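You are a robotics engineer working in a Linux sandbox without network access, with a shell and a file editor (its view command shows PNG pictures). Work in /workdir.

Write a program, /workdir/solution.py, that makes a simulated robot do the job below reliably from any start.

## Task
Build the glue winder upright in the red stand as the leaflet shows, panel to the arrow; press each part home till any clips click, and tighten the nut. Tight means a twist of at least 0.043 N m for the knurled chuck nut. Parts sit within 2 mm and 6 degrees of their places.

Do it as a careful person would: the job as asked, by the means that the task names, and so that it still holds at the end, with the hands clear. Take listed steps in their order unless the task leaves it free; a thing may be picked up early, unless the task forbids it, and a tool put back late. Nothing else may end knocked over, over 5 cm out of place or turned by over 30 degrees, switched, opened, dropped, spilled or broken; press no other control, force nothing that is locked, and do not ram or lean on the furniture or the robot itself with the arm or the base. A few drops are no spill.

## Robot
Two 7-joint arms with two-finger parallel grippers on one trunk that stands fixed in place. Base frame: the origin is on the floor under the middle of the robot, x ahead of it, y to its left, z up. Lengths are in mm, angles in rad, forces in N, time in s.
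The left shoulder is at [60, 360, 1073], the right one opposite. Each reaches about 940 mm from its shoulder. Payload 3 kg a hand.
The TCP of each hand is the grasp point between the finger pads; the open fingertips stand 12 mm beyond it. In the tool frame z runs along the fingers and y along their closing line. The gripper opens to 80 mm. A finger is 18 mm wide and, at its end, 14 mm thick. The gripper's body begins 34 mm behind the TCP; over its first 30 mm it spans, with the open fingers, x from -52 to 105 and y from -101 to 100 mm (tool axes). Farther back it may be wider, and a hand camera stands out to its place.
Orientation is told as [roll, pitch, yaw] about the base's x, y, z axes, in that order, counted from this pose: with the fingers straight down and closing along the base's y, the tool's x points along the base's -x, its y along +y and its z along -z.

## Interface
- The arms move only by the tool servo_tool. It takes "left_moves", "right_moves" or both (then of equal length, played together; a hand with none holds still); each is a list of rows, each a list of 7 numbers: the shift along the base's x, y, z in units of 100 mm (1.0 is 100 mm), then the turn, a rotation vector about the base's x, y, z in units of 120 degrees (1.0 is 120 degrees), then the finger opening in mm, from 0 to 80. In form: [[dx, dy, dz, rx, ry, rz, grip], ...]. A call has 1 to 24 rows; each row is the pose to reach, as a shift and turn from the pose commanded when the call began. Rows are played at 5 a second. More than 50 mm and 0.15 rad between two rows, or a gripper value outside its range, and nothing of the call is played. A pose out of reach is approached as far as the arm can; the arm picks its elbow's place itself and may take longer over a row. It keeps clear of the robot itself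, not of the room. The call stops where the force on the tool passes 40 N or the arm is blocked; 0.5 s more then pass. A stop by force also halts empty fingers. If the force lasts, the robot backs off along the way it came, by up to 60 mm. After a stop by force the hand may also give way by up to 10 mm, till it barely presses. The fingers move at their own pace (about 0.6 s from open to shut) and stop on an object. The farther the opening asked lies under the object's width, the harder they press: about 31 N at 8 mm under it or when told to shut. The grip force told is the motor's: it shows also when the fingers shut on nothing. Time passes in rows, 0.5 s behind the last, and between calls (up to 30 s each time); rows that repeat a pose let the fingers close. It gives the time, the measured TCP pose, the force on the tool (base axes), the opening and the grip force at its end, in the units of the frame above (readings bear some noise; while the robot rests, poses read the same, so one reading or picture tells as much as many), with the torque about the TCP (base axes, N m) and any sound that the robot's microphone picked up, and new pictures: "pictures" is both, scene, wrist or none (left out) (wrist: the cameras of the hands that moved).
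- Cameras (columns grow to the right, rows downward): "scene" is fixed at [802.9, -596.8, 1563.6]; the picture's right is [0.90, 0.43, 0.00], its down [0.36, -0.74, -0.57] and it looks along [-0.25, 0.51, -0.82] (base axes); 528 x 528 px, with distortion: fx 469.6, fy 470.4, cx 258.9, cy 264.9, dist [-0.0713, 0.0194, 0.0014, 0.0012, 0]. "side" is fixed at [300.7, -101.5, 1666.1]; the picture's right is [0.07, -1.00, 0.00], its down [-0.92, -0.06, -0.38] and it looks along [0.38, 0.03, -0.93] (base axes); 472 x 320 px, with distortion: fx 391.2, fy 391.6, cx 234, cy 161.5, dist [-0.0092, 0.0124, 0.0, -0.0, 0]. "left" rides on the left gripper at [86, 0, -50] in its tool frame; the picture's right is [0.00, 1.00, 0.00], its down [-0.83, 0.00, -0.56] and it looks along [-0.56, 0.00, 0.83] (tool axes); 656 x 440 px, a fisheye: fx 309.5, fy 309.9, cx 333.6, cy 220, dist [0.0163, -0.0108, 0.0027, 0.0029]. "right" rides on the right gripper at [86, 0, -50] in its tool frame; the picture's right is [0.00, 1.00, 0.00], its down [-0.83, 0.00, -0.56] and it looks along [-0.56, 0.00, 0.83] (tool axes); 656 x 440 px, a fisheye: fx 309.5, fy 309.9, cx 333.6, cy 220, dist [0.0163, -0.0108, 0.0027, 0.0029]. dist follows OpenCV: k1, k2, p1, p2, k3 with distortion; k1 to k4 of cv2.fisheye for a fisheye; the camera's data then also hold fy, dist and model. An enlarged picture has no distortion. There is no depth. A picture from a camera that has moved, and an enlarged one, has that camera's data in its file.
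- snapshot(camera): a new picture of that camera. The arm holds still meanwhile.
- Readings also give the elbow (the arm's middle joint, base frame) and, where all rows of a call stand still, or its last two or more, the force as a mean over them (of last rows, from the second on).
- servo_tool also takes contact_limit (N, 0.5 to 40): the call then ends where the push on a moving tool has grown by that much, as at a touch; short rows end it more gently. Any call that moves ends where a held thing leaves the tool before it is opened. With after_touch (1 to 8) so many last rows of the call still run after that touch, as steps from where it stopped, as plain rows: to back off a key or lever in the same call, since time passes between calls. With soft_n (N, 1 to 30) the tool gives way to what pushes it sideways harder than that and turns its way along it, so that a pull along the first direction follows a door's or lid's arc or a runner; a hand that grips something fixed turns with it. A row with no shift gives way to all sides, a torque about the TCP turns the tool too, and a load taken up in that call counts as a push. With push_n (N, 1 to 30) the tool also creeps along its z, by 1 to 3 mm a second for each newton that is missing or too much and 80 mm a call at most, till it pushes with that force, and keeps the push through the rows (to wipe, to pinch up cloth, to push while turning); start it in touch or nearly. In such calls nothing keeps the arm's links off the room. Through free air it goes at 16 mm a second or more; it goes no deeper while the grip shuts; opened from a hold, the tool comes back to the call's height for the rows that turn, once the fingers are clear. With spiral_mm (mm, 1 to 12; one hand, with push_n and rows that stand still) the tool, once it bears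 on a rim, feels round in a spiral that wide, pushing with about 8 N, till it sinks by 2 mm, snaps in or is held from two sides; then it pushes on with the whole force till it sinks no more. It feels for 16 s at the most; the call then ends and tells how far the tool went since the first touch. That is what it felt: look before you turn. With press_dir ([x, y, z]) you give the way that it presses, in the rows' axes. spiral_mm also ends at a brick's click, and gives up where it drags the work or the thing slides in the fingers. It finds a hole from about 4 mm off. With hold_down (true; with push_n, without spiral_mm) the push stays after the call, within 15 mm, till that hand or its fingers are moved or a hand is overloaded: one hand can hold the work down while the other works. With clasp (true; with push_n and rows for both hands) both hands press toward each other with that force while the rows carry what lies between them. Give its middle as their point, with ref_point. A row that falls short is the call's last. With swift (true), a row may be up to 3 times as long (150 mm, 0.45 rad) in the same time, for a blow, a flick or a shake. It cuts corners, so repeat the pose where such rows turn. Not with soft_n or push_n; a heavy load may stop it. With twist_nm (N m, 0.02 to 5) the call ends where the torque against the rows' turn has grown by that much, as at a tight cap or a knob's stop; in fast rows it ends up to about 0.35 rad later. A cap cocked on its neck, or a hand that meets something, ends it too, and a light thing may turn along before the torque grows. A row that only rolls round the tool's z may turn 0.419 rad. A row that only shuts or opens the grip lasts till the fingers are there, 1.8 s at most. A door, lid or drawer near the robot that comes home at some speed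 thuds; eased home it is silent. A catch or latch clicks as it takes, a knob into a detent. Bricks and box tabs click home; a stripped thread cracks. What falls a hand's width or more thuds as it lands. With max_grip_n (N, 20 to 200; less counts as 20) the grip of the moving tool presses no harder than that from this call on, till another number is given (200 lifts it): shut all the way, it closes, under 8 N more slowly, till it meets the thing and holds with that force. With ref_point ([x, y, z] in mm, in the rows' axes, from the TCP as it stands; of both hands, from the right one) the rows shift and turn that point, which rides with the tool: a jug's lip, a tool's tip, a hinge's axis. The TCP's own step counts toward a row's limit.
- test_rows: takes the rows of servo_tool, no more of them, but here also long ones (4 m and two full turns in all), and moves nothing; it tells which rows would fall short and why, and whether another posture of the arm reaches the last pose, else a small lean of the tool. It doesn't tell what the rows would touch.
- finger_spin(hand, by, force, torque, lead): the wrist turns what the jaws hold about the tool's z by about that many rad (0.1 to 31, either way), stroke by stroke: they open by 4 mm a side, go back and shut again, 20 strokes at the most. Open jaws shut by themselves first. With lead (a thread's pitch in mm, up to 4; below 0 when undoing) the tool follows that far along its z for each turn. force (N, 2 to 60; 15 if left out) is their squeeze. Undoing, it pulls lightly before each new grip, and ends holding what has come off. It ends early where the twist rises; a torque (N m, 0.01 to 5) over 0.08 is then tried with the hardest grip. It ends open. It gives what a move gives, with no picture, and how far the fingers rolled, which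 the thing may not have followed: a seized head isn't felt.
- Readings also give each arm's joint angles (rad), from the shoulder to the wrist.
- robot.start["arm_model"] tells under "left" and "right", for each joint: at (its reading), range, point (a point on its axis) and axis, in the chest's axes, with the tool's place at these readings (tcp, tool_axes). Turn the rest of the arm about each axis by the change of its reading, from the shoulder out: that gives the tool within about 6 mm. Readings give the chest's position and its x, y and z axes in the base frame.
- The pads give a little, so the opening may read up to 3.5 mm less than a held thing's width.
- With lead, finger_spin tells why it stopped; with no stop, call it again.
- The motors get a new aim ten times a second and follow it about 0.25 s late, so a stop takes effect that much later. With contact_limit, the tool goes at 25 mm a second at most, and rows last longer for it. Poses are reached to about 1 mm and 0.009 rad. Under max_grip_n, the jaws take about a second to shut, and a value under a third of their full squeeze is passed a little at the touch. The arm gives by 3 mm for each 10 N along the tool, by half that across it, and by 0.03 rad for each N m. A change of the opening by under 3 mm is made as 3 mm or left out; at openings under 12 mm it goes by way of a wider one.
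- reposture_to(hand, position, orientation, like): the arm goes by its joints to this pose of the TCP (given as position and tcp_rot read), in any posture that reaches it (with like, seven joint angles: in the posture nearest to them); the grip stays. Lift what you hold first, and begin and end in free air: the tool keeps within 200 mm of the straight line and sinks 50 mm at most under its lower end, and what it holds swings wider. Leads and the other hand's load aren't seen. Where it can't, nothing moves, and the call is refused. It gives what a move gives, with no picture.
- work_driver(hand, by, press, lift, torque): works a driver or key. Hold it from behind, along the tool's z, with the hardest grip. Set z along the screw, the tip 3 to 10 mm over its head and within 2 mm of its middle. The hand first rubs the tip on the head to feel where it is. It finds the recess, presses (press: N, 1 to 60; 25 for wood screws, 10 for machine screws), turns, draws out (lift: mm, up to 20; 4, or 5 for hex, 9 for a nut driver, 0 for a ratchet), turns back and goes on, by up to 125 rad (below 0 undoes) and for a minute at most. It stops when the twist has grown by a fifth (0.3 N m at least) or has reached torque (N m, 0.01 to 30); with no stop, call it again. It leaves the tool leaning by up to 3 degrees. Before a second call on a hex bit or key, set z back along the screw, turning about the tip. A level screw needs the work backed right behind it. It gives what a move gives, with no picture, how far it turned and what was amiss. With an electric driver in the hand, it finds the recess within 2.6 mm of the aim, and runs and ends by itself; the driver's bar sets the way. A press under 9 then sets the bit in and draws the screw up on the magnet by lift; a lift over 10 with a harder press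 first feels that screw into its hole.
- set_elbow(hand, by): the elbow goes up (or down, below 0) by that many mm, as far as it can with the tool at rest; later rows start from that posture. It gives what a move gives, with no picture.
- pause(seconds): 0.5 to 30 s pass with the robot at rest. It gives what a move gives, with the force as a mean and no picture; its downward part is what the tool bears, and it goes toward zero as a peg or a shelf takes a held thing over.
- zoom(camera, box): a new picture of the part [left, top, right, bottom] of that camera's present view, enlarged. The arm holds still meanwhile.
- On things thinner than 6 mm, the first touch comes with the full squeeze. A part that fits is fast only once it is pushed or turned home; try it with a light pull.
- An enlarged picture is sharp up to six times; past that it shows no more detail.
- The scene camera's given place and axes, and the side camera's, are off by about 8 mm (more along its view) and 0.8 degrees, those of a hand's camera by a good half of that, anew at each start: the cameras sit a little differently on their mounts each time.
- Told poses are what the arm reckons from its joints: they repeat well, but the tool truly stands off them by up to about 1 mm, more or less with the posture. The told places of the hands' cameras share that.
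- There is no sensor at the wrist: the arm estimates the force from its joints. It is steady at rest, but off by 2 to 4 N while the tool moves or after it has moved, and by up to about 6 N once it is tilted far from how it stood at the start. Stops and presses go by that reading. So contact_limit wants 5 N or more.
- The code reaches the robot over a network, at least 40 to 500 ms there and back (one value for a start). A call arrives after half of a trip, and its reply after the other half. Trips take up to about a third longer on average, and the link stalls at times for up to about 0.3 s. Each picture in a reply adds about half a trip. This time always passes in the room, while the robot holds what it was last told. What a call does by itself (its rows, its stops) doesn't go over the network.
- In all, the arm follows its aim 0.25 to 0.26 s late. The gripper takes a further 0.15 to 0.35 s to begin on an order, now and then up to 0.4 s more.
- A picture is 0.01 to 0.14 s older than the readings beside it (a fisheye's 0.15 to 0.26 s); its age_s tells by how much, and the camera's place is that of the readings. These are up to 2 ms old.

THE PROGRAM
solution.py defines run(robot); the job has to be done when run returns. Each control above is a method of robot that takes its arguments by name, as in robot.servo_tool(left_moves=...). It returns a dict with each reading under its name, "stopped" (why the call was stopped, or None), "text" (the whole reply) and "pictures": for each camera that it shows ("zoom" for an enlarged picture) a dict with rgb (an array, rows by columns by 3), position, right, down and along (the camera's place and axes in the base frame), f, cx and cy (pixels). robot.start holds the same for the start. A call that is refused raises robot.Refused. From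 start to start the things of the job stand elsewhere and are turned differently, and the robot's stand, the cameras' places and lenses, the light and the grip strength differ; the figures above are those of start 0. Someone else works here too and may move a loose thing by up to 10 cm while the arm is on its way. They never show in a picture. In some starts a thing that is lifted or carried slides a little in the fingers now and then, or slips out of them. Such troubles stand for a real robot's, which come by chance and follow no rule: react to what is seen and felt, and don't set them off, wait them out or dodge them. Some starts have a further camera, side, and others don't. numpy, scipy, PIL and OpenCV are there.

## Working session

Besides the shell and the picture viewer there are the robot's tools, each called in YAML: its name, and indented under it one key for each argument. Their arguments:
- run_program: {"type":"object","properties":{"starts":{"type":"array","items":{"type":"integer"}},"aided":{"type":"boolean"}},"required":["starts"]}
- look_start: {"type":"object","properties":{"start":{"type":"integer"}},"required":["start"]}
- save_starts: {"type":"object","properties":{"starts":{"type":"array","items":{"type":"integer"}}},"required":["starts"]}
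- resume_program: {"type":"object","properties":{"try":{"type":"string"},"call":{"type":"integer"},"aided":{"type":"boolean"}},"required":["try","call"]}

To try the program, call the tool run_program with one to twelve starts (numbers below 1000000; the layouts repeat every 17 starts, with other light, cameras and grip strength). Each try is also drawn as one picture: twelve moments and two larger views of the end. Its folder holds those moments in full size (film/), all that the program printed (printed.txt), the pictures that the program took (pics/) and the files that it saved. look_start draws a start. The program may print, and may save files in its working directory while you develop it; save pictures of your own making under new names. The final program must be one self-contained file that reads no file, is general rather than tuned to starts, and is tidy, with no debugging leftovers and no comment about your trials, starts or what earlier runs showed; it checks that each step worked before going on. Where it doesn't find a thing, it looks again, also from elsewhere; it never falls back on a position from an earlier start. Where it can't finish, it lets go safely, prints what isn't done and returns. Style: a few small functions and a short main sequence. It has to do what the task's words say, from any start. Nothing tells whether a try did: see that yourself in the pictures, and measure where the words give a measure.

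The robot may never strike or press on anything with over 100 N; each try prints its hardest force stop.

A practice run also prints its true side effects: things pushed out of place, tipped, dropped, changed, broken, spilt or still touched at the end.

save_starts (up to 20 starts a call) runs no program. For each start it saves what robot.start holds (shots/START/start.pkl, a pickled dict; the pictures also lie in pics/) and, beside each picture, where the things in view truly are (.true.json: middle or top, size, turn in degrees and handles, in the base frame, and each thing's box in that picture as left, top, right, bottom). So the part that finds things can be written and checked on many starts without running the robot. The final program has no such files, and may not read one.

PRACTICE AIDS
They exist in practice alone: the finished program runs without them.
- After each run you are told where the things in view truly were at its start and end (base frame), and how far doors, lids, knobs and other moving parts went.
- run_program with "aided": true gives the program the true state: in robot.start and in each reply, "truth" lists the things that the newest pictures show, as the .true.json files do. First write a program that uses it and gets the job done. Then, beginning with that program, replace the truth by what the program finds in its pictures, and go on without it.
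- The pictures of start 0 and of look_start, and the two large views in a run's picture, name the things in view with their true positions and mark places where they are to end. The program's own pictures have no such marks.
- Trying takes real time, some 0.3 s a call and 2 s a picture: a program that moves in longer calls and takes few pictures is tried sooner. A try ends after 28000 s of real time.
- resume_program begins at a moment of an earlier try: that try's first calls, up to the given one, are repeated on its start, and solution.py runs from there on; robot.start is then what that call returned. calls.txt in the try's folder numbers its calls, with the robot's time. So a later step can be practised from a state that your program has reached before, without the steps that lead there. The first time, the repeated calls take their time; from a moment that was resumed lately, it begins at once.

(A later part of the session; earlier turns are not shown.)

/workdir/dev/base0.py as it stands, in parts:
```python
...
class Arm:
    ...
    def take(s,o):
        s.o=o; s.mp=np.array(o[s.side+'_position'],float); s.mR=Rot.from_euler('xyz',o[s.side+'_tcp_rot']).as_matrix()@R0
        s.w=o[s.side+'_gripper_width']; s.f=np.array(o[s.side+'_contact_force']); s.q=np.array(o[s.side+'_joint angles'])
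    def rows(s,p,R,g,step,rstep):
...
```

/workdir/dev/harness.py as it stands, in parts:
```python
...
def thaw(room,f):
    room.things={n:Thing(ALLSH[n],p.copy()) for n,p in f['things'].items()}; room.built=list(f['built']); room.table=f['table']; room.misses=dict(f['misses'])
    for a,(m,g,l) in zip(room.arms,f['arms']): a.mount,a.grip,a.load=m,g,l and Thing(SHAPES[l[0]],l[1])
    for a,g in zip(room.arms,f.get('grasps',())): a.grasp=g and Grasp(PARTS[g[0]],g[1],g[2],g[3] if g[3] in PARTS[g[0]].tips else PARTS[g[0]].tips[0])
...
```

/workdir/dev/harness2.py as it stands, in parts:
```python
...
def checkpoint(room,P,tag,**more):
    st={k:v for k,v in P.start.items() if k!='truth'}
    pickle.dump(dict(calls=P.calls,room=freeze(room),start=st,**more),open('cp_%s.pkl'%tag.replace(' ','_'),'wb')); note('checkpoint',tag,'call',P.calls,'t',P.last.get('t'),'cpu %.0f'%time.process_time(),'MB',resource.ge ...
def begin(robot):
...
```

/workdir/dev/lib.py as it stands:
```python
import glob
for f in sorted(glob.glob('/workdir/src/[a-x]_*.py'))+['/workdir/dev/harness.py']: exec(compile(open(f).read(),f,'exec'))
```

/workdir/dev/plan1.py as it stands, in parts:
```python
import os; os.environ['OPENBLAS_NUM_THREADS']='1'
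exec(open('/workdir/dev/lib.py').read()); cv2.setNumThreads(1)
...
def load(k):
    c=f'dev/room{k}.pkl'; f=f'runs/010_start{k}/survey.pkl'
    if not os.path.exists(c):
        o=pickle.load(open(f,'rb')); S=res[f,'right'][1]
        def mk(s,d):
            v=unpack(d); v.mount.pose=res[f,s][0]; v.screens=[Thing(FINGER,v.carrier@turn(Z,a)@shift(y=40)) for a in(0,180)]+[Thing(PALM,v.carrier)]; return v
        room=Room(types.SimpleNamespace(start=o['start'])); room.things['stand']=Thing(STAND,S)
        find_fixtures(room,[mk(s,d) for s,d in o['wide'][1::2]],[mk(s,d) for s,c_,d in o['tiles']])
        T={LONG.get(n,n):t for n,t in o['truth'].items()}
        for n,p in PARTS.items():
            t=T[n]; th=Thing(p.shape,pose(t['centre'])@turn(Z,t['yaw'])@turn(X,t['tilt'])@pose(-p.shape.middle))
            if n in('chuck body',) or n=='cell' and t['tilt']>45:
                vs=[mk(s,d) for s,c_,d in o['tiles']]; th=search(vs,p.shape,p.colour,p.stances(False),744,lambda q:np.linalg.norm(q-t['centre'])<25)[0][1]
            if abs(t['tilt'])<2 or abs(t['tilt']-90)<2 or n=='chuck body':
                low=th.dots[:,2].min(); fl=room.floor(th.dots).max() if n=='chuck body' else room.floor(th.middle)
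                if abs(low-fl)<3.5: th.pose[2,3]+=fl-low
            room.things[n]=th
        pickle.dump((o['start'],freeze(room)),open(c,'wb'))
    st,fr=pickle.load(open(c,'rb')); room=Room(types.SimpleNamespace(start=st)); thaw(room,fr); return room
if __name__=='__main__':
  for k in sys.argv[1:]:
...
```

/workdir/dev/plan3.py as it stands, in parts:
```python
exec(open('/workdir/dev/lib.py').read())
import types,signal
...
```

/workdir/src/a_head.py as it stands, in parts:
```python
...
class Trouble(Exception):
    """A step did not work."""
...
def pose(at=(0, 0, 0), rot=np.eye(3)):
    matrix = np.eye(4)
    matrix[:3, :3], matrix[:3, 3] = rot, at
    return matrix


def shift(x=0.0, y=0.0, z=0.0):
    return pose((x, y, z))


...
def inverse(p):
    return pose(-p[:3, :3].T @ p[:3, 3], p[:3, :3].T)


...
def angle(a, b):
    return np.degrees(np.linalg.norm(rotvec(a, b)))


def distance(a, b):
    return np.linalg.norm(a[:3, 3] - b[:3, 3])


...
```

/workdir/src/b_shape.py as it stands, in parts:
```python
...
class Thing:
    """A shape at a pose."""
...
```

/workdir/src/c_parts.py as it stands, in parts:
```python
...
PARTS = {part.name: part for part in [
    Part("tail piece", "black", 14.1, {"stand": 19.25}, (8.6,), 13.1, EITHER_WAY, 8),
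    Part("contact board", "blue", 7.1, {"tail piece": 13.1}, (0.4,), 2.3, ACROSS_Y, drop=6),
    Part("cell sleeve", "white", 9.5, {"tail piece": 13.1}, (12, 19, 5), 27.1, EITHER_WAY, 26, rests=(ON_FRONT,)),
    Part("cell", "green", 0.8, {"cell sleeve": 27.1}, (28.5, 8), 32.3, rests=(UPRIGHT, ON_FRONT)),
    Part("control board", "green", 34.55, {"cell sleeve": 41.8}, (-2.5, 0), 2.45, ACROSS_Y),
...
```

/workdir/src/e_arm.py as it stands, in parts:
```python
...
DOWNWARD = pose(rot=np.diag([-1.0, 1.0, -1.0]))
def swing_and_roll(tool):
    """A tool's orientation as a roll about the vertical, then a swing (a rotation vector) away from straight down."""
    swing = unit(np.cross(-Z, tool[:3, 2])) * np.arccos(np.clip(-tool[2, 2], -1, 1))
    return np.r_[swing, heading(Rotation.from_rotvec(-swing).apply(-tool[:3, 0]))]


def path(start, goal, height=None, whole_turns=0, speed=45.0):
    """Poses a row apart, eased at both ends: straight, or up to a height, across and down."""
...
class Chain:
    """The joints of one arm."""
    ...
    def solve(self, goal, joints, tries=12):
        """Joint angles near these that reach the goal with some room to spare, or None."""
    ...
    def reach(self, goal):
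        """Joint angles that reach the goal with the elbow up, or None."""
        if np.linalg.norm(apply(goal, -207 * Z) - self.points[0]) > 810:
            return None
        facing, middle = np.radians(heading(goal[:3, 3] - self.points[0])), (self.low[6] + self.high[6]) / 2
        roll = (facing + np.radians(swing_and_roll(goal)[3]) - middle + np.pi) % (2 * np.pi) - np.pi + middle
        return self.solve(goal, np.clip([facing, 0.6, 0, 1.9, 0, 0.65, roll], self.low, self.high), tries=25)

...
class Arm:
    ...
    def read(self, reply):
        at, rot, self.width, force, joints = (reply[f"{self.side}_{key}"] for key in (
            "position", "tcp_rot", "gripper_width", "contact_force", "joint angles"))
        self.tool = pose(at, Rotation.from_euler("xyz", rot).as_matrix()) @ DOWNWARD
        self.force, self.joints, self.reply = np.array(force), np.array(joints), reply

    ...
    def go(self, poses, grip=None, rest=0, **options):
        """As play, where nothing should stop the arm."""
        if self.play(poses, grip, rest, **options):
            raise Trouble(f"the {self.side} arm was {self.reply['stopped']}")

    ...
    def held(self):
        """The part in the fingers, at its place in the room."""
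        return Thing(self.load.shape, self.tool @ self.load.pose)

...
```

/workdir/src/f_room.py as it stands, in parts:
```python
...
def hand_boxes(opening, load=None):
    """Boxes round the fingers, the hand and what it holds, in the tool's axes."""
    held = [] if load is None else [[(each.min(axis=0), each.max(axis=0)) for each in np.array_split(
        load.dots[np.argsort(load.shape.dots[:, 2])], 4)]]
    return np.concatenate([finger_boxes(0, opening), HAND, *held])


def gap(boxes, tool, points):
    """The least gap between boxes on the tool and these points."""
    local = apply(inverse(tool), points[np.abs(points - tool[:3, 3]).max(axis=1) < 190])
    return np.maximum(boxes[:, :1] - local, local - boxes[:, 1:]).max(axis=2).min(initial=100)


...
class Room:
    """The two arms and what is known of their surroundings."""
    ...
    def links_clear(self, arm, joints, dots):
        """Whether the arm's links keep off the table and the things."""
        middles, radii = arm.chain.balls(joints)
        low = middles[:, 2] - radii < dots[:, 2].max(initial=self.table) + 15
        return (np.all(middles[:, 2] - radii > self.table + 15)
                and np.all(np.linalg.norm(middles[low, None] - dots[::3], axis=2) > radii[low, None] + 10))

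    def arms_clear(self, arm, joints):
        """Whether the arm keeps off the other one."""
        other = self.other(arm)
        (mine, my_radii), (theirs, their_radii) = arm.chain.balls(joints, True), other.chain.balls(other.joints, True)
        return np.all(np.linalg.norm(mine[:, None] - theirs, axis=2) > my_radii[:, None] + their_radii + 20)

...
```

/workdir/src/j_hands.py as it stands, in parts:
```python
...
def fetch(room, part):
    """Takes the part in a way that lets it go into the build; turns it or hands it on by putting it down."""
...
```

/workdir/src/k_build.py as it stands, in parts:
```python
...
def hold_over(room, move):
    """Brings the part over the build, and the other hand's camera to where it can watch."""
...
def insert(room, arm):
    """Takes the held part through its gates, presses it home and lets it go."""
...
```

run_program:
  starts: [0,35,36,37]

```text
start 0: the program ran to its end; ended at 259 s after 133 calls; force stops 0; side effects: gr holder is still touched; picture: runs/028_start0/film.png
truly, at the start (base frame, mm): tail piece middle [647.0, 50.0, 752.0], turned -79.0 degrees; blue contact board middle [506.0, -57.0, 754.0], turned -43.0 degrees; round cell middle [392.0, -25.0, 748.0], turned -52.0 degrees; green control board middle [541.0, 85.0, 754.0], turned -43.0 degrees; drive motor middle [582.0, -88.0, 751.0], turned -93.0 degrees; gearbox middle [595.0, -139.0, 761.0], turned -68.0 degrees; ball bearing middle [666.0, -225.0, 755.0], turned -45.0 degrees; winding rod middle [804.0, -88.0, 792.0], turned -45.0 degrees; cell sleeve middle [511.0, -163.0, 750.0], turned -99.0 degrees; motor mount middle [666.0, 112.0, 751.0], turned 6.0 degrees; tool housing middle [763.0, -18.0, 756.0],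 turned -158.0 degrees; nose piece middle [716.0, -274.0, 756.0], turned -45.0 degrees; chuck body middle [786.0, -365.0, 746.0], turned 10.0 degrees; knurled chuck nut middle [628.0, -275.0, 748.0], turned -78.0 degrees; grey parts board middle [547.0, 39.0, 746.0], turned -43.0 degrees; leaflet middle [843.0, 135.0, 873.0], turned -41.0 degrees
truly, at the end (base frame, mm): tail piece middle [665.0, -63.0, 761.0], turned -45.0 degrees; blue contact board middle [665.0, -63.0, 763.0], turned -45.0 degrees; round cell middle [392.0, -25.0, 748.0], turned -52.0 degrees; green control board middle [541.0, 85.0, 754.0], turned -43.0 degrees; drive motor middle [582.0, -88.0, 751.0], turned -93.0 degrees; gearbox middle [595.0, -139.0, 761.0], turned -68.0 degrees; ball bearing middle [666.0, -225.0, 755.0], turned -45.0 degrees; collet middle [803.0, -217.0, 751.0], turned 103.0 degrees; winding rod middle [804.0, -88.0, 792.0], turned -45.0 degrees; cell sleeve middle [511.0, -163.0, 776.0], turned -99.0 degrees; motor mount middle [666.0, 112.0, 751.0], turned 6.0 degrees; tool housing middle [763.0, -18.0, 756.0], turned -158.0 degrees; nose piece middle [716.0, -274.0, 756.0], turned -45.0 degrees; chuck body middle [786.0, -365.0, 746.0], turned 10.0 degrees; knurled chuck nut middle [628.0, -275.0, 748.0], turned -78.0 degrees; grey parts board middle [547.0, 39.0, 746.0], turned -43.0 degrees
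contact board Trouble('the right arm finds no clear way')

start 35: the program ran to its end; ended at 687 s after 267 calls; force stops 0; side effects: none; picture: runs/028_start35/film.png
truly, at the start (base frame, mm): tail piece middle [670.0, 6.0, 747.0], turned 102.0 degrees; blue contact board middle [433.0, -62.0, 754.0], turned -45.0 degrees; round cell middle [594.0, 131.0, 757.0], turned 142.0 degrees; green control board middle [474.0, 78.0, 754.0], turned -45.0 degrees; drive motor middle [565.0, -134.0, 751.0], turned -22.0 degrees; gearbox middle [478.0, -109.0, 761.0], turned -44.0 degrees; ball bearing middle [586.0, -212.0, 755.0], turned -46.0 degrees; collet middle [491.0, -149.0, 746.0], turned -90.0 degrees; winding rod middle [726.0, -77.0, 792.0], turned -46.0 degrees; cell sleeve middle [600.0, 55.0, 755.0], turned 46.0 degrees; motor mount middle [419.0, -134.0, 747.0], turned 114.0 degrees; tool housing middle [687.0, -137.0, 758.0], turned -136.0 degrees; nose piece middle [635.0, -262.0, 756.0], turned -46.0 degrees; chuck body middle [515.0, -135.0, 746.0], turned -129.0 degrees; knurled chuck nut middle [528.0, -251.0, 748.0], turned -159.0 degrees; leaflet middle [787.0, 145.0, 873.0], turned -48.0 degrees
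truly, at the end (base frame, mm): tail piece middle [594.0, -64.0, 761.0], turned 135.0 degrees; blue contact board middle [595.0, -64.0, 763.0], turned -45.0 degrees; round cell middle [594.0, 131.0, 757.0], turned 142.0 degrees; green control board middle [474.0, 78.0, 754.0], turned -45.0 degrees; drive motor middle [565.0, -134.0, 751.0], turned -22.0 degrees; gearbox middle [478.0, -109.0, 761.0], turned -44.0 degrees; ball bearing middle [586.0, -212.0, 755.0], turned -46.0 degrees; collet middle [491.0, -149.0, 746.0], turned -90.0 degrees; winding rod middle [726.0, -77.0, 792.0], turned -46.0 degrees; cell sleeve middle [600.0, 55.0, 755.0], turned 46.0 degrees; motor mount middle [419.0, -134.0, 747.0], turned 114.0 degrees; tool housing middle [687.0, -137.0, 758.0], turned -136.0 degrees; nose piece middle [635.0, -262.0, 756.0], turned -46.0 degrees; chuck body middle [515.0, -135.0, 746.0], turned -129.0 degrees; knurled chuck nut middle [528.0, -251.0, 748.0], turned -159.0 degrees; grey parts board middle [477.0, 32.0, 746.0], turned -45.0 degrees
truly, parts that move: door lever turns from 0 (shut) to 40 (open) degrees: -0 at the start, -0 to -0 on the way, -0 at the end
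contact board Trouble('the cell sleeve is nowhere to be seen')

start 36: the program ran to its end; ended at 495 s after 270 calls; force stops 0; side effects: none; picture: runs/028_start36/film.png
truly, at the start (base frame, mm): tail piece middle [637.0, -7.0, 749.0], turned -12.0 degrees; blue contact board middle [410.0, -74.0, 754.0], turned -46.0 degrees; round cell middle [348.0, 51.0, 757.0], turned -119.0 degrees; green control board middle [453.0, 65.0, 754.0], turned -46.0 degrees; drive motor middle [445.0, -184.0, 751.0], turned 72.0 degrees; gearbox middle [557.0, -29.0, 761.0], turned -1.0 degrees; ball bearing middle [595.0, -225.0, 755.0], turned -45.0 degrees; collet middle [580.0, -122.0, 746.0], turned 132.0 degrees; winding rod middle [733.0, -88.0, 792.0], turned -45.0 degrees; cell sleeve middle [524.0, -132.0, 750.0], turned -30.0 degrees; motor mount middle [550.0, 94.0, 752.0], turned 77.0 degrees; tool housing middle [827.0, -85.0, 753.0], turned 39.0 degrees; nose piece middle [645.0, -274.0, 756.0], turned -45.0 degrees; chuck body middle [518.0, -258.0, 746.0], turned -143.0 degrees; knurled chuck nut middle [457.0, -136.0, 748.0], turned 91.0 degrees; leaflet middle [785.0, 153.0, 873.0], turned -45.0 degrees
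truly, at the end (base frame, mm): tail piece middle [594.0, -63.0, 761.0], turned -45.0 degrees; blue contact board middle [594.0, -63.0, 763.0], turned -45.0 degrees; round cell middle [594.0, -63.0, 782.0], turned -94.0 degrees; green control board middle [594.0, -63.0, 800.0], turned -45.0 degrees; drive motor middle [594.0, -63.0, 819.0], turned -45.0 degrees; gearbox middle [557.0, -29.0, 761.0], turned -1.0 degrees; ball bearing middle [595.0, -225.0, 755.0], turned -45.0 degrees; collet middle [580.0, -122.0, 746.0], turned 132.0 degrees; winding rod middle [733.0, -88.0, 792.0], turned -45.0 degrees; cell sleeve middle [594.0, -63.0, 785.0], turned -45.0 degrees; motor mount middle [594.0, -63.0, 809.0], turned 135.0 degrees; tool housing middle [827.0, -85.0, 753.0], turned 39.0 degrees; nose piece middle [645.0, -274.0, 756.0], turned -45.0 degrees; chuck body middle [518.0, -258.0, 746.0], turned -143.0 degrees; knurled chuck nut middle [457.0, -136.0, 748.0], turned 91.0 degrees
motor Trouble('the right arm finds no clear way')

start 37: the program ran to its end; ended at 248 s after 112 calls; force stops 0; side effects: none; picture: runs/028_start37/film.png
truly, at the start (base frame, mm): tail piece middle [623.0, 192.0, 747.0], turned 74.0 degrees; blue contact board middle [433.0, 8.0, 754.0], turned -45.0 degrees; round cell middle [594.0, -248.0, 757.0], turned 26.0 degrees; green control board middle [474.0, 148.0, 754.0], turned -45.0 degrees; drive motor middle [455.0, 205.0, 751.0], turned 24.0 degrees; gearbox middle [357.0, 135.0, 761.0], turned -142.0 degrees; ball bearing middle [595.0, -154.0, 755.0], turned -45.0 degrees; collet middle [360.0, -42.0, 746.0], turned 24.0 degrees; winding rod middle [733.0, -17.0, 792.0], turned -45.0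 degrees; cell sleeve middle [513.0, 4.0, 750.0], turned -36.0 degrees; motor mount middle [394.0, -71.0, 747.0], turned -41.0 degrees; tool housing middle [508.0, -63.0, 753.0], turned -56.0 degrees; nose piece middle [645.0, -204.0, 756.0], turned -45.0 degrees; chuck body middle [478.0, -157.0, 746.0], turned 120.0 degrees; knurled chuck nut middle [876.0, -24.0, 748.0], turned 10.0 degrees; leaflet middle [790.0, 236.0, 873.0], turned -49.0 degrees
truly, at the end (base frame, mm): tail piece middle [594.0, 7.0, 761.0], turned 135.0 degrees; blue contact board middle [594.0, 7.0, 763.0], turned -45.0 degrees; round cell middle [594.0, -248.0, 757.0], turned 26.0 degrees; green control board middle [474.0, 148.0, 754.0], turned -45.0 degrees; drive motor middle [455.0, 205.0, 751.0], turned 24.0 degrees; gearbox middle [357.0, 135.0, 761.0], turned -142.0 degrees; ball bearing middle [595.0, -154.0, 755.0], turned -45.0 degrees; collet middle [360.0, -42.0, 746.0], turned 24.0 degrees; winding rod middle [733.0, -17.0, 792.0], turned -45.0 degrees; cell sleeve middle [513.0, 4.0, 750.0], turned -36.0 degrees; motor mount middle [394.0, -71.0, 747.0], turned -41.0 degrees; tool housing middle [508.0, -63.0, 753.0], turned -56.0 degrees; nose piece middle [645.0, -204.0, 756.0], turned -45.0 degrees; chuck body middle [478.0, -157.0, 746.0], turned 120.0 degrees; knurled chuck nut middle [876.0, -24.0, 748.0], turned 10.0 degrees; grey parts board middle [689.0, -110.0, 754.0], turned -45.0 degrees
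contact board Trouble('there is no way to bring the cell sleeve to its place')
```

```bash
cd /workdir; for r in runs/028_*; do echo $r; grep -E "SEATED|^Trouble|Error|#|missing" $r/log.txt | cut -c1-200 | sed 's/  */ /g'; done
```

```text
runs/028_start0
missing []
SEATED tail piece [ 0.23 0.22 14.17 -0.14 -0.11 -179.82] want 14.1 shown 0.61
SEATED contact board [ -0.15 0.21 7.23 0.41 -0. 179.89] want 7.1 shown 0.63
runs/028_start35
missing ['cell sleeve']
SEATED tail piece [ 0.31 0.25 14.16 0.06 -0.12 179.79] want 14.1 shown 0.65
SEATED contact board [ 0.23 -0.21 7.16 -0.16 -1.24 179.69] want 7.1 shown 0.54
runs/028_start36
missing []
SEATED tail piece [ -0.09 0.25 14.17 0.01 0.13 -179.96] want 14.1 shown 0.65
SEATED contact board [ 0.08 -0.06 7.31 -3.33 0.16 -179.88] want 7.1 shown 0.63
SEATED cell sleeve [ 0.18 0.01 9.3 -0.02 -0.13 0.48] want 9.5 shown 0.41
SEATED cell [-0.7 0.78 0.87 1.13 0.42 63.4 ] want 0.8 shown 0.61
SEATED control board [ 0.09 -0.01 34.53 0.5 0.67 -179.58] want 34.55 shown 0.74
SEATED motor mount [ 0.04 -0.09 38.07 0.34 0.28 179.86] want 37.95 shown 0.66
SEATED motor [-0.23 0.11 5.12 -0.2 -0.29 0.2 ] want 5.1 shown 0.65
runs/028_start37
missing []
SEATED tail piece [ 0.21 0.19 14.17 0.12 0.04 -179.95] want 14.1 shown 0.64
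SEATED contact board [ 0.07 -0.28 7. -0.38 0.17 -179.98] want 7.1 shown 0.67
```

```bash
cd /workdir; for r in 0 36 37; do echo == $r; grep -v -E "^  File|^    [a-z~^]|^     +[~^]" runs/028_start$r/log.txt | tail -9 | cut -c1-220 | sed 's/  */ /g';  grep -E "^  File" runs/028_start$r/log.txt | awk '{printf $NF" "}'; done; grep -E "checkpoint" runs/028_start36/log.txt; grep press runs/028_start36/log.txt | sed 's/  */ /g'
```

```text
== 0
True
checkpoint contact board call 124 t None cpu 52 MB 468
cell sleeve right 90 60 stopover [474.75 29.26 744.72 0. 0. 30. ] []
 measure cell sleeve True moved [-0.34 0.16 0.59] 0.2 [ 531.84 -165.9 749.38 65.18 -75.31 -75.31] low 0.28 
cell sleeve right 90 60 stopover [474.75 29.26 744.72 0. 0. 30. ] []
 width 24.7 of 25.0 31.2
Traceback (most recent call last):
<run_path>.Trouble: the right arm finds no clear way

run fetch put_down move == 36
 press gone [ 0. 0.8 -4.4] lag [0.43 0.29 5.46] [ 0.1 -0.1 11.9] 10.9 0.2
 sight 268 moved [-0.25 -0.23 0.19 -0.37 -0.68 0.08] build [-0.55 0.21 0.11] in stand [-0.49 0.08 66.55 0.39 -0.13 0.26] last [-0.27 0.02 61.43 0.59 0.16 0.07] 0.65
SEATED motor [-0.23 0.11 5.12 -0.2 -0.29 0.2 ] want 5.1 shown 0.65
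True
checkpoint motor call 268 t None cpu 72 MB 459
gearbox right 90 30 last []
Traceback (most recent call last):
<run_path>.Trouble: the right arm finds no clear way

run fetch take m1 measure move == 37
checkpoint over contact board call 104 t None cpu 40 MB 450
 sight 107 moved [-0.18 -0.19 -0.25 -1.22 -0.09 1.24] build [-0.2 -0.25 -0.03] in stand [ 0.59 0.56 29.96 0.15 1.97 -178.62] last [ 0.17 0.14 14.21 -0.02 -0.06 -0.12] 0.66
 sight 112 moved [ 0.84 0.03 -1.56 -0.31 -0.59 -0.19] build [-0.2 0.19 0.49] in stand [ 0.16 -0.22 21.23 0.31 -0.41 179.71] last [ 0.1 0.08 14.23 0.15 -0.05 -0.31] 0.67
SEATED contact board [ 0.07 -0.28 7. -0.38 0.17 -179.98] want 7.1 shown 0.67
True
checkpoint contact board call 112 t None cpu 41 MB 450
Traceback (most recent call last):
<run_path>.Trouble: there is no way to bring the cell sleeve to its place

run fetch take next_move checkpoint survey call 70 t None cpu 45 MB 458
checkpoint over tail piece call 83 t None cpu 47 MB 459
checkpoint tail piece call 97 t None cpu 48 MB 459
checkpoint over contact board call 113 t None cpu 50 MB 459
checkpoint contact board call 121 t None cpu 51 MB 459
checkpoint over cell sleeve call 136 t None cpu 54 MB 459
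checkpoint cell sleeve call 152 t None cpu 55 MB 459
checkpoint over cell call 167 t None cpu 58 MB 459
checkpoint cell call 182 t None cpu 60 MB 459
checkpoint over control board call 196 t None cpu 62 MB 459
checkpoint control board call 210 t None cpu 64 MB 459
checkpoint over motor mount call 223 t None cpu 66 MB 459
checkpoint motor mount call 239 t None cpu 68 MB 459
checkpoint over motor call 253 t None cpu 70 MB 459
checkpoint motor call 268 t None cpu 72 MB 459
    move=fetch(room,part); arm=move.arm; hold_over(room,move); checkpoint(room,P,'over '+name)
 press from 16.18
 press gone [ 0.1 0.3 -2. ] lag [0.11 0.08 0.43] [0.2 1. 1.6] 27.2 0.2
 press gone [ 0.1 0.3 -2.2] lag [0.18 0.29 2.73] [-2.4 -0.9 7.4] 27.2 0.2
 press gone [ 0.1 0.2 -2.2] lag [0.82 0.65 3.93] [-2.2 0.5 9.1] 27.2 0.3
 press from 10.50
 press gone [ 0.4 -0.3 -0.3] lag [ 0.34 -0.26 2.62] [-0.6 0.6 5.2] 24.6 0.3
 press gone [ 0.5 -0.3 -0.5] lag [ 1.21 -0.86 4.92] [-0.8 0.7 9.2] 24.6 0.3
 press gone [ 0.6 -0.1 -0.6] lag [ 2.18 -1.28 7.32] [ 0.1 0.5 12.5] 24.6 0.5
 press gone [ 0.1 0.3 -1.6] lag [ 2.48 -1.33 8.82] [ 0.4 -0.5 17.2] 24.6 0.6
 press gone [ 0.1 0.4 -1.7] lag [ 2.88 -1.25 11.22] [-1. 0.4 21.6] 24.6 0.6
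 press gone [-0.1 0.3 -1.7] lag [ 3.18 -1.35 12.98] [ 0. 1. 25.4] 24.6 0.6
 press gone [-0.1 0.3 -1.8] lag [ 3.3 -1.44 14.08] [-0.8 0.2 27.5] 24.6 0.7
 press from 4.96
 press gone [ 0. -0.1 -1.7] lag [-0.25 0.02 0.05] [0.4 0.7 0.3] 14.3 0.3
 press gone [ 0.1 -0.2 -3.3] lag [-0.15 -0.15 -0.07] [1.5 0.6 0. ] 14.3 0.3
 press gone [ 0.5 -0.1 -4.1] lag [ 0.32 -0.19 0.73] [1.2 0.8 1.6] 14.3 0.4
 press gone [ 0. -0.2 -4.1] lag [ 0.17 -0.36 1.93] [1.3 0. 3.9] 14.0 0.4
 press gone [ 0.4 -0.5 -4.2] lag [ 0.56 -0.95 3.03] [0.4 1.3 5.5] 14.6 0.4
 press from 38.05
 press gone [ 0.1 -0.1 -1. ] lag [-0.11 0.24 -0.14] [-0.1 0.6 0.7] 18.2 0.3
 press gone [ 0. -0.4 -2.4] lag [-0.14 -0.13 -0.22] [0. 1.1 1.3] 18.2 0.3
 press gone [ 0.2 -0.2 -3.7] lag [ 0.06 -0.21 -0.32] [0. 0.6 0.9] 18.2 0.3
 press gone [ 0.3 -0.3 -3.8] lag [ 0.3 -0.45 0.82] [-0.1 0.6 3. ] 18.2 0.4
 press gone [ 0.1 -0.1 -3.8] lag [ 0.51 -0.7 2.02] [0.3 0.7 4.8] 18.2 0.4
 press from 38.98
 press gone [ 0.3 -0.2 -0.3] lag [ 0.29 -0.59 2.38] [-0.6 0.4 3.6] 18.5 0.3
 press gone [ 0.2 -0.3 -0.5] lag [ 0.88 -1.2 4.68] [-0.8 0.8 6.9] 18.5 0.3
 press gone [-0.1 -0.2 -0.3] lag [ 1.23 -1.74 7.38] [-0.4 0.7 11.6] 18.5 0.5
 press gone [-0.4 0.3 -1.1] lag [ 1.31 -1.79 9.08] [-0.3 0.3 14.2] 18.5 0.4
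 press gone [-0.3 0.2 -1.2] lag [ 1.57 -2.04 11.48] [-1.1 1. 18.9] 18.5 0.5
 press gone [-0.3 0.2 -1.2] lag [ 1.72 -2.2 12.72] [-1.3 1. 20.4] 18.5 0.5
 press gone [-0.2 0.2 -1.2] lag [ 1.99 -2.36 13.92] [-1.9 1.4 22.3] 18.5 0.5
 press from 9.06
 press gone [ 0.2 -0.2 -2. ] lag [-0.31 0.14 0.46] [ 0.2 2.2 -0.7] 10.9 0.5
 press gone [ 0.3 -0.3 -4.2] lag [-0.07 -0.1 0.76] [-0.8 1.7 3.2] 10.9 0.5
 press gone [ 0. -0.8 -4.4] lag [ 0.39 -0.82 3.06] [1.2 0.5 7.5] 10.9 0.2
 press gone [-0.2 0.1 -4.5] lag [ 0.22 -0.44 4.16] [0.4 1. 9.2] 10.9 0.2
 press gone [ 0. 0.8 -4.4] lag [0.43 0.29 5.46] [ 0.1 -0.1 11.9] 10.9 0.2
```

View /workdir/runs/028_start0/film.png

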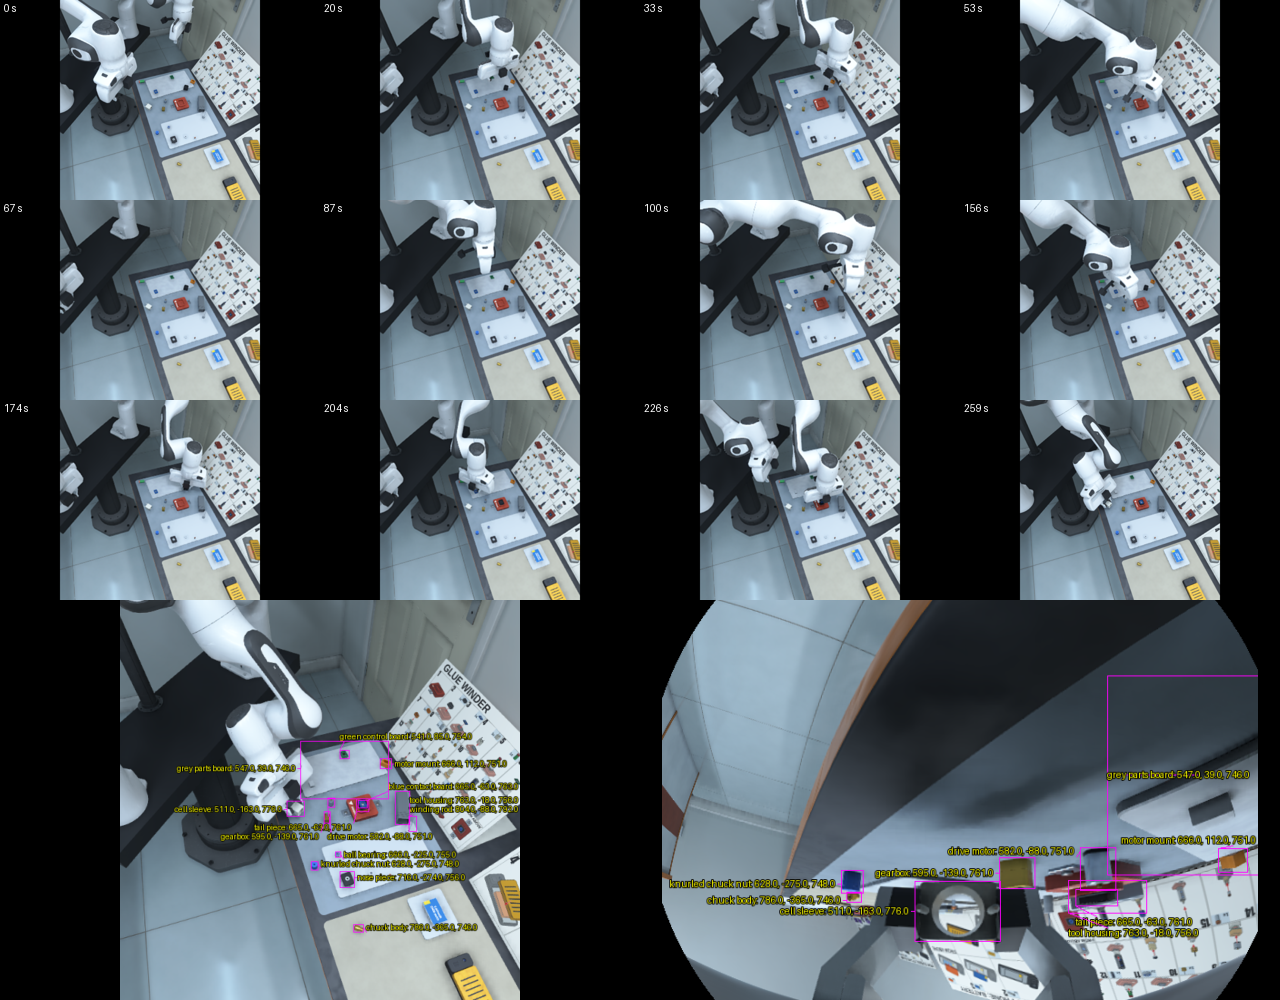

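```bash
cd /workdir; cat > dev/dry.py <<'E'
import os; os.environ['OPENBLAS_NUM_THREADS']='1'
exec(open('/workdir/dev/lib.py').read()); cv2.setNumThreads(1)
import types, glob, collections, traceback
STEP=2.5; DEPTH=5
class Fake:
    class Refused(Exception): pass
    def __init__(s,start):
        s.start=start; s.o=dict(start); s.ch={k:Chain(start,k) for k in('left','right')}; s.calls=0; s.rows=0; s.short=0; s.held={}
        for c in s.ch.values(): c.low=c.low-0.08; c.high=c.high+0.1
        s.cmd={k:pose(start[k+'_position'],Rotation.from_euler('xyz',start[k+'_tcp_rot']).as_matrix())@DOWNWARD for k in s.ch}
    def put(s,k,tool,j):
        s.cmd[k]=tool; s.o.update({k+'_position':tool[:3,3],k+'_tcp_rot':Rotation.from_matrix((tool@inverse(DOWNWARD))[:3,:3]).as_euler('xyz'),k+'_joint angles':j,'stopped':None})
    def reposture_to(s,hand,position,orientation,like):
        s.calls+=1; s.rows+=25; s.rep=getattr(s,'rep',0)+1
        s.put(hand,pose(position,Rotation.from_euler('xyz',orientation).as_matrix())@DOWNWARD,np.array(like)); return dict(s.o)
    def servo_tool(s,**kw):
        s.calls+=1
        for k in s.ch:
            rows=kw.get(k+'_moves')
            if not rows: continue
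            assert len(rows)<=24
            s.rows+=len(rows)+2.5; c0=last=s.cmd[k]; j=np.array(s.o[k+'_joint angles'])
            for r in rows:
                t=pose(c0[:3,3]+100*np.array(r[:3]),Rotation.from_rotvec(np.radians(120)*np.array(r[3:6])).as_matrix()@c0[:3,:3])
                assert distance(t,last)<=50 and np.radians(angle(t,last))<=.15,('row',distance(t,last),angle(t,last))
                n=s.ch[k].solve(t,j,25)
                if n is None: s.short+=1; s.where=traceback.extract_stack()[-4].name
                else: j=n
                last=t
            s.put(k,last,j); s.o[k+'_gripper_width']=max(rows[-1][6],s.held.get(k,0))
        return dict(s.o)
def load(k):
    if os.path.exists(f'dev/room{k}.pkl'): st,fr=pickle.load(open(f'dev/room{k}.pkl','rb'))
    else: c=pickle.load(open(sorted(glob.glob(f'runs/*_start{k}/cp_survey.pkl'))[-1],'rb')); st,fr=c['start'],c['room']
    R=Fake(st); room=Room(R); thaw(room,fr); return R,room
rng=np.random.default_rng(int(os.environ.get('SEED',0)))
Room.look=lambda s,*a,**k: types.SimpleNamespace(colour_share=lambda t:1)
def lock_on(sights,loose,reach):
    for t in loose: t.pose=pose(rng.normal(0,.3,3))@t.pose
fit=lambda sights,*a,**k: np.ones(len(sights))
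sight=lambda *a,**k:.6
def press(arm,force,depth): arm.go(path(arm.aim,shift(z=DEPTH-depth)@arm.aim))
_grip,_let=grip,let_go
LINE=[]
def grip(room,move):
    room.arms[0].robot.held[move.arm.side]=move.grasp.width-1; _grip(room,move)
    LINE.append('%s:%s%d/%d%s'%(move.grasp.part.name[:3]+move.grasp.part.name[-1],move.arm.side[0],move.grasp.side,move.grasp.tilt,'' if move.last else '>up' if move.goal[2,2]>.9 else '>lay'))
def let_go(room,arm): arm.robot.held[arm.side]=0; return _let(room,arm)
def note(*a):
    if os.environ.get('V'): print(*a)
def dry(k):
    R,room=load(k); LINE.clear(); t00=time.time(); fails=[]
    for n,part in PARTS.items():
        t0=time.time()
        try:
            if n not in room.things: raise Trouble('missing')
            move=fetch(room,part); hold_over(room,move)
            if n=='nut' and 'dry_nut' in globals(): dry_nut(room,move.arm)
            else: insert(room,move.arm)
        except Trouble as e:
            fails.append(f'!! {n}: {e} '+'/'.join(f.name for f in traceback.extract_tb(e.__traceback__)[1:]))
            if os.environ.get('STOP'): globals().update(room=room,R=R); raise
            for a in room.arms: a.load=None; R.held.clear(); R.put(a.side,a.home,a.chain.reach(a.home)); a.read(R.o); a.aim=a.tool
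        room.things[n]=Thing(part.shape,room.things[part.base].pose@shift(z=part.seat)); room.built.append(n)
        if time.time()-t0>8: LINE.append('(%.0fs)'%(time.time()-t0))
    print(k,'L%d'%(int(k)%17),' '.join(l for l in LINE if os.environ.get('ALL') or not l.endswith('/0')),'| calls',R.calls,'sim %.0f'%(R.rows/5),'short',R.short,getattr(R,'where',''),'rep',getattr(R,'rep',0),'cpu %.0f'%(time.time()-t00),flush=True)
    for f in fails: print('     ',f,flush=True)
if __name__=='__main__':
    for k in sys.argv[1:]: dry(k)
E
(timeout 500 python3 dev/dry.py 0 36 37 18 19 20 21 22 > /tmp/d1.txt 2>&1 &  timeout 500 python3 dev/dry.py 23 24 25 26 29 31 33 > /tmp/d2.txt 2>&1; wait); cat /tmp/d1.txt /tmp/d2.txt | cut -c1-330
```

```text
0 L0 cele:r90/60>up cell:r270/90>lay cell:r270/60 mott:l0/-15 chuy:r90/-90>lay chuy:r90/-60 nutt:r0/40 | calls 230 sim 486 short 0  rep 0 cpu 34
      !! cell sleeve: the right arm finds no clear way fetch/put_down/move
      !! housing: there is no way to bring the housing to its place fetch/take/next_move
36 L2 cele:l90/60 geax:r90/15 houg:r270/-90>lay chuy:r90/-60 nutt:r330/40 (11s) | calls 220 sim 494 short 0  rep 0 cpu 38
      !! housing: the left arm finds no clear way fetch/take/measure/move
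      !! collet: the right arm finds no clear way fetch/take/measure/move
37 L3 chuy:r90/-60 nutt:r210/40 | calls 200 sim 441 short 0  rep 0 cpu 21
      !! cell sleeve: there is no way to bring the cell sleeve to its place fetch/take/next_move
      !! housing: the left arm finds no clear way fetch/take/measure/move
18 L1 colt:r150/0>up chuy:r270/90>lay cele:l270/-45 houg:r90/90>lay houg:l270/-50 chuy:r270/60 nutt:r150/40 (9s) | calls 268 sim 586 short 0  rep 0 cpu 37
19 L2 cele:l90/60 geax:r90/15 houg:r270/-90>lay chuy:r90/-50 colt:r270/-30 nutt:r240/40 (12s) | calls 230 sim 518 short 0  rep 0 cpu 38
      !! housing: the left arm finds no clear way fetch/take/measure/move
20 L3 houg:l90/60>up cele:l270/-45 chuy:r90/-60 nutt:r210/40 | calls 232 sim 513 short 0  rep 0 cpu 30
      !! nut: the right arm finds no clear way hold_over/move
21 L4 cele:l270/-50 chuy:r90/-50 rodd:r90/-15 nutt:r270/40 (11s) | calls 212 sim 475 short 0  rep 0 cpu 37
      !! housing: there is no way to bring the housing to its place fetch/take/next_move
22 L5 cele:r270/-45 houg:l270/-60 chuy:l90/-60 nutt:l60/15>up (30s) | calls 216 sim 474 short 0  rep 0 cpu 65
      !! housing: the left arm finds no clear way hold_over/move
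      !! nut: the left arm finds no clear way fetch/take/measure/move
23 L6 nutt:l180/0>up cele:r270/-45 houg:l90/60 chuy:r90/-60 rodd:l30/-15 nutt:l300/40 (9s) | calls 233 sim 509 short 0  rep 0 cpu 39
      !! nut: the left arm finds no clear way hold_over/move
24 L7 cell:r180/0>up cele:r270/-45 houg:l90/105>lay houg:r90/60>up (10s) chuy:l270/105>lay chuy:r90/-45 colt:r330/-15 nutt:r180/40 (9s) | calls 280 sim 621 short 0  rep 0 cpu 48
25 L8 cele:r90/135>lay cele:l90/60 geax:r0/30 houg:r270/-90>lay houg:r270/-50 nutt:r210/40 | calls 229 sim 508 short 0  rep 0 cpu 36
      !! housing: the right arm finds no clear way hold_over/move
      !! chuck body: the right arm finds no clear way fetch/take/measure/move
26 L9 cele:l90/60 houg:l270/-105>lay houg:l90/60 chuy:r270/60 nutt:r150/40 (13s) | calls 225 sim 508 short 0  rep 0 cpu 37
      !! nose piece: the right arm finds no clear way hold_over/move
      !! collet: there is no way to bring the collet to its place fetch/take/next_move
29 L12 cele:r90/60 houg:r270/-60>up (20s) colt:l270/-15 nutt:r240/40 | calls 195 sim 428 short 0  rep 0 cpu 47
      !! bearing: the right arm finds no clear way hold_over/move
      !! housing: the right arm finds no clear way fetch/put_down/move
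      !! chuck body: there is no way to bring the chuck body to its place fetch/take/next_move
31 L14 cele:l90/60>up mott:r90/-15 geax:r180/30 houg:r270/-90>lay houg:r270/-60 chuy:r270/90>lay chuy:l90/-60 nutt:r30/40 | calls 248 sim 569 short 0  rep 0 cpu 45
      !! cell: the right arm finds no clear way hold_over/move
      !! nose piece: the right arm finds no clear way fetch/take/measure/move
33 L16 cele:r90/90>lay cele:r90/60 houg:r90/90>lay houg:r90/60 chuy:r90/-90>lay chuy:r90/-50 nutt:r330/40 (10s) | calls 266 sim 587 short 0  rep 0 cpu 52
      !! chuck body: the right arm finds no clear way hold_over/move
```

```bash
cd /workdir; cat > dev/why.py <<'E'
import sys; args=sys.argv[1:]; sys.argv=sys.argv[:1]
exec(open('dev/dry.py').read())
_move=Room.move
def move(room,arm,goal,grip=None,rest=7):
    try: _move(room,arm,goal,grip,rest)
    except Trouble:
        opening=max(arm.width,arm.grip if grip is None else grip)
        boxes,dots=hand_boxes(opening,arm.load),room.dots(); j=arm.chain.reach(goal)
        print('FAIL',arm.side,'from',arm.aim[:3,3].round(),swing_and_roll(arm.aim),'j',arm.joints,'\n   to',goal[:3,3].round(),swing_and_roll(goal),'j',j,'gap %.1f'%gap(boxes,goal,dots), j is not None and (room.links_clear(arm,j,dots),room.arms_clear(arm,j)))
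        for wt in (0,1,-1):
            top=max(arm.aim[2,3],goal[2,3]); poses=path(arm.aim,goal,top+40,wt); jj=arm.joints; why='ok'
            for i,t in enumerate(poses):
                n=arm.chain.solve(t,jj)
                if n is None: why='ik at %d/%d lim %s %s'%(i,len(poses),np.flatnonzero(np.minimum(jj-arm.chain.low,arm.chain.high-jj)<.12),jj); break
                jj=n
                if not room.links_clear(arm,jj,dots): why='links %d/%d'%(i,len(poses)); break
                if not room.arms_clear(arm,jj): why='arms %d/%d'%(i,len(poses)); break
            print('     turns',wt,why,'mingap %.1f'%min(gap(boxes,t,dots) for t in poses))
        raise
Room.move=move
for k in args: dry(k)
R,room=load(args[0]); print(room.arms[0].chain.low,room.arms[0].chain.high)
E
(timeout 500 python3 dev/why.py 0 36 22 > /tmp/d1.txt 2>&1 &  timeout 500 python3 dev/why.py 25 29 31 > /tmp/d2.txt 2>&1; wait); cat /tmp/d1.txt /tmp/d2.txt | grep -v '^[0-9]' | cut -c1-200| sed 's/  */ /g'
```

```text
FAIL right from [ 508. -162. 783.] [-0.08 -0.52 0. -8.42] j [ 1.25 0.71 -0.62 2.13 2.76 -0.1 -1.81] 
 to [471. 35. 789.] [ -0.91 -0.52 0. 120. ] j [ 2.01 1.53 -1.19 1.73 0.46 1.19 -1.34] gap 32.0 (np.True_, np.True_)
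 turns 0 ik at 6/23 lim [4 5] [ 1.33 0.74 -0.61 1.96 2.73 -0.43 -2.24] mingap 25.2
 turns 1 ik at 17/72 lim [5 6] [ 1.28 0.72 -0.53 1.97 2.58 -0.45 -3.51] mingap 23.4
 turns -1 ik at 10/36 lim [4 5] [ 1.34 0.77 -0.61 1.92 2.74 -0.48 -0.71] mingap 24.5
 !! cell sleeve: the right arm finds no clear way fetch/put_down/move/move
 !! housing: there is no way to bring the housing to its place fetch/take/next_move
FAIL left from [ 360. 450. 1053.] [ 0. -0. 0. 0.] j [ 2.5 0.79 -2.81 2.78 0.26 1.13 -0.51] 
 to [563. 63. 803.] [ 0.26 0.45 -0. -30. ] j [ 0.42 0.79 0.14 1.57 -0.09 1.31 0.07] gap 13.7 (np.True_, np.True_)
 turns 0 ik at 11/19 lim [0] [ 2.74 -0.76 -1.83 1.46 -0.54 1.93 0.44] mingap 13.7
 turns 1 ik at 23/55 lim [6] [ 1.67 1.46 -2.07 2.2 0.93 1.99 1.96] mingap 13.7
 turns -1 ik at 31/63 lim [0 6] [ 2.74 0.27 -2.49 2.21 0.08 1.42 -3.49] mingap 13.7
FAIL right from [ 360. -450. 1053.] [ 0. -0. 0. 0.] j [-2.32 1.28 2.23 2.71 -0.86 1.56 0.49] 
 to [ 579. -122. 836.] [ 0.17 -0.22 0. -145.2 ] j [ 0.08 0.43 0.3 2.32 -0.24 0.14 -3.18] gap 18.1 (np.True_, np.True_)
 turns 0 ik at 14/28 lim [2 6] [-2.39 0.45 2.66 2.47 -0.18 0.92 1.95] mingap 18.1
 turns 1 ok mingap 18.1
 turns -1 ik at 15/79 lim [6] [-2.64 0.81 2.62 2.65 -0.37 1.2 1.93] mingap 18.1
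 !! housing: the left arm finds no clear way fetch/take/measure/move/move
 !! collet: the right arm finds no clear way fetch/take/measure/move/move
FAIL left from [649. 18. 802.] [ 0.36 0.38 -0. -43. ] j [ 0.73 1.22 -0.36 0.82 0.22 1.65 -0.29] 
 to [633. 117. 959.] [ -0.74 0.74 0. -135.01] j [-0.12 0.76 0.37 1.42 0.59 1.64 -2.28] gap 8.6 (np.True_, np.True_)
 turns 0 ik at 4/23 lim [3] [ 0.72 1.04 -0.38 0.76 0.18 1.89 -0.3 ] mingap 8.6
 turns 1 ik at 4/45 lim [3] [ 0.72 1.04 -0.37 0.74 0.18 1.9 -0.3 ] mingap 8.6
 turns -1 ik at 4/71 lim [3] [ 0.72 1.04 -0.38 0.75 0.18 1.9 -0.3 ] mingap 8.6
FAIL left from [ 360. 450. 1053.] [ 0. -0. 0. -0.] j [-0.49 -0.76 0.19 2.79 0.14 1.11 -0.42] 
 to [477. 27. 787.] [ 0.35 0.6 -0. -30. ] j [ 0.46 0.81 0.22 1.63 -0.07 1.41 0.18] gap 12.5 (np.True_, np.True_)
 turns 0 links 18/19 mingap 12.5
 turns 1 ik at 23/56 lim [6] [-1.38 -1.51 1.05 2.25 0.85 2.06 1.93] mingap 12.5
 turns -1 ik at 43/64 lim [1 6] [ 2.59 -1.58 -1.08 1.8 -0.94 2.38 -3.53] mingap 12.5
 !! housing: the left arm finds no clear way hold_over/move/move
 !! nut: the left arm finds no clear way fetch/take/measure/move/move
[-2.76 -1.63 -2.76 0.7 -2.76 -0.48 -3.53] [2.74 1.61 2.74 2.92 2.74 3. 1.96]
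FAIL right from [ 360. -450. 1053.] [ 0. -0. 0. 0.] j [ 2.41 0.81 -2.73 2.78 0.33 1.15 -0.57] 
 to [597. -62. 963.] [ -0.62 0.62 0. -135.19] j [ 0.47 1.07 0.27 0.71 -0.38 2.25 -3.32] gap 7.8 (np.True_, np.True_)
 turns 0 ik at 13/25 lim [0] [ 2.67 0.01 -2.29 1.98 -0.18 1.63 1.77] mingap 7.8
 turns 1 ik at 26/37 lim [0] [ 2.74 -0.65 -1.94 1.5 -0.58 2.07 -2.16] mingap 7.8
 turns -1 ik at 24/75 lim [1 6] [ 1.66 1.5 -2.09 2.3 0.86 1.9 1.96] mingap 7.8
FAIL right from [ 360. -450. 1053.] [ 0. -0. 0. 0.] j [ 0.03 -0.78 -0.3 2.79 -0.23 1.13 -0.09] 
 to [340. -78. 811.] [ -0.35 -0.5 0. 145.02] j [ 2.19 0.54 -1.13 2.7 -0.39 0.3 -1.05] gap 35.6 (np.True_, np.True_)
 turns 0 ok mingap 35.6
 turns 1 ik at 41/79 lim [6] [ 1.8 -1.46 -0.78 2.7 -1.11 1.94 -3.53] mingap 35.6
 turns -1 ik at 20/39 lim [1 6] [-0.63 -1.59 0.94 2.74 0.87 1.48 1.96] mingap 35.6
 !! housing: the right arm finds no clear way hold_over/move/move
 !! chuck body: the right arm finds no clear way fetch/take/measure/move/move
FAIL right from [ 360. -450. 1053.] [ 0. -0. 0. 0.] j [ 2.38 0.82 -2.7 2.78 0.35 1.16 -0.59] 
 to [675. -15. 887.] [-0. -0. 0. 29.94] j [ 0.34 0.7 0.21 1.55 -0.17 0.92 0.08] gap 8.6 (np.True_, np.True_)
 turns 0 ik at 13/19 lim [0] [ 2.74 -0.83 -1.81 1.43 -0.8 1.49 0.42] mingap 8.6
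 turns 1 ik at 31/61 lim [0 6] [ 2.74 0.23 -2.48 2.21 0.15 1.12 -3.52] mingap 8.6
 turns -1 ik at 22/53 lim [6] [ 1.76 1.28 -2.03 2.24 1.05 1.73 1.96] mingap 8.6
FAIL right from [ 360. -450. 1053.] [ 0. -0. 0. 0.] j [-0.34 -0.75 0.05 2.79 0.04 1.1 -0.32] 
 to [493. -56. 845.] [-0. -1.05 0. -0. ] j [ 2.04 1.24 -1.13 2.59 0.03 -0.46 1.47] gap 52.0 (np.True_, np.True_)
 turns 0 ok mingap 52.0
 turns 1 ik at 44/59 lim [6] [ 0.99 -0.49 -0.41 2.65 -1.41 0.6 -3.53] mingap 52.0
 turns -1 ik at 22/59 lim [6] [-0.86 -1.41 0.9 2.78 1.12 1.29 1.91] mingap 52.0
 !! bearing: the right arm finds no clear way hold_over/move/move
 !! housing: the right arm finds no clear way fetch/put_down/move/move
 !! chuck body: there is no way to bring the chuck body to its place fetch/take/next_move
FAIL right from [ 386. -331. 803.] [ 0. -0. 0. -107.] j [ 1.2 0.19 -0.9 2.87 0.81 0.21 1.38] 
 to [ 576. -315. 856.] [ 0. -0. 0. 59.94] j [-0.36 0.31 0.43 2.33 -0.25 0.54 -0.78] gap 7.8 (np.True_, np.True_)
 turns 0 ik at 0/28 lim [3] [ 1.2 0.19 -0.9 2.87 0.81 0.21 1.38] mingap 7.8
 turns 1 ik at 0/78 lim [3] [ 1.2 0.19 -0.9 2.87 0.81 0.21 1.38] mingap 7.8
 turns -1 ik at 0/31 lim [3] [ 1.2 0.19 -0.9 2.87 0.81 0.21 1.38] mingap 7.8
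FAIL right from [ 581. -315. 890.] [ 0. 1.05 -0. 179.95] j [ 0.05 0.86 0.01 1.31 0.06 2.02 -3.08] 
 to [ 471. -497. 818.] [ 0. -0. 0. 0.] j [-0.32 0.21 0. 2.61 0. 0.32 -0.32] gap 43.9 (np.True_, np.True_)
 turns 0 ok mingap 23.2
 turns 1 ik at 11/31 lim [6] [-1.14 1.37 1.57 1.8 -0.94 2.04 -3.53] mingap 27.7
 turns -1 ik at 50/81 lim [6] [ 1.22 1.26 -1.61 2.14 0.99 1.67 1.93] mingap 20.0
 !! cell: the right arm finds no clear way hold_over/move/move
 !! nose piece: the right arm finds no clear way fetch/take/measure/move/move
 !! chuck body: there is no way to bring the chuck body to its place fetch/take/next_move
[-2.76 -1.63 -2.76 0.7 -2.76 -0.48 -3.53] [2.74 1.61 2.74 2.92 2.74 3. 1.96]
```

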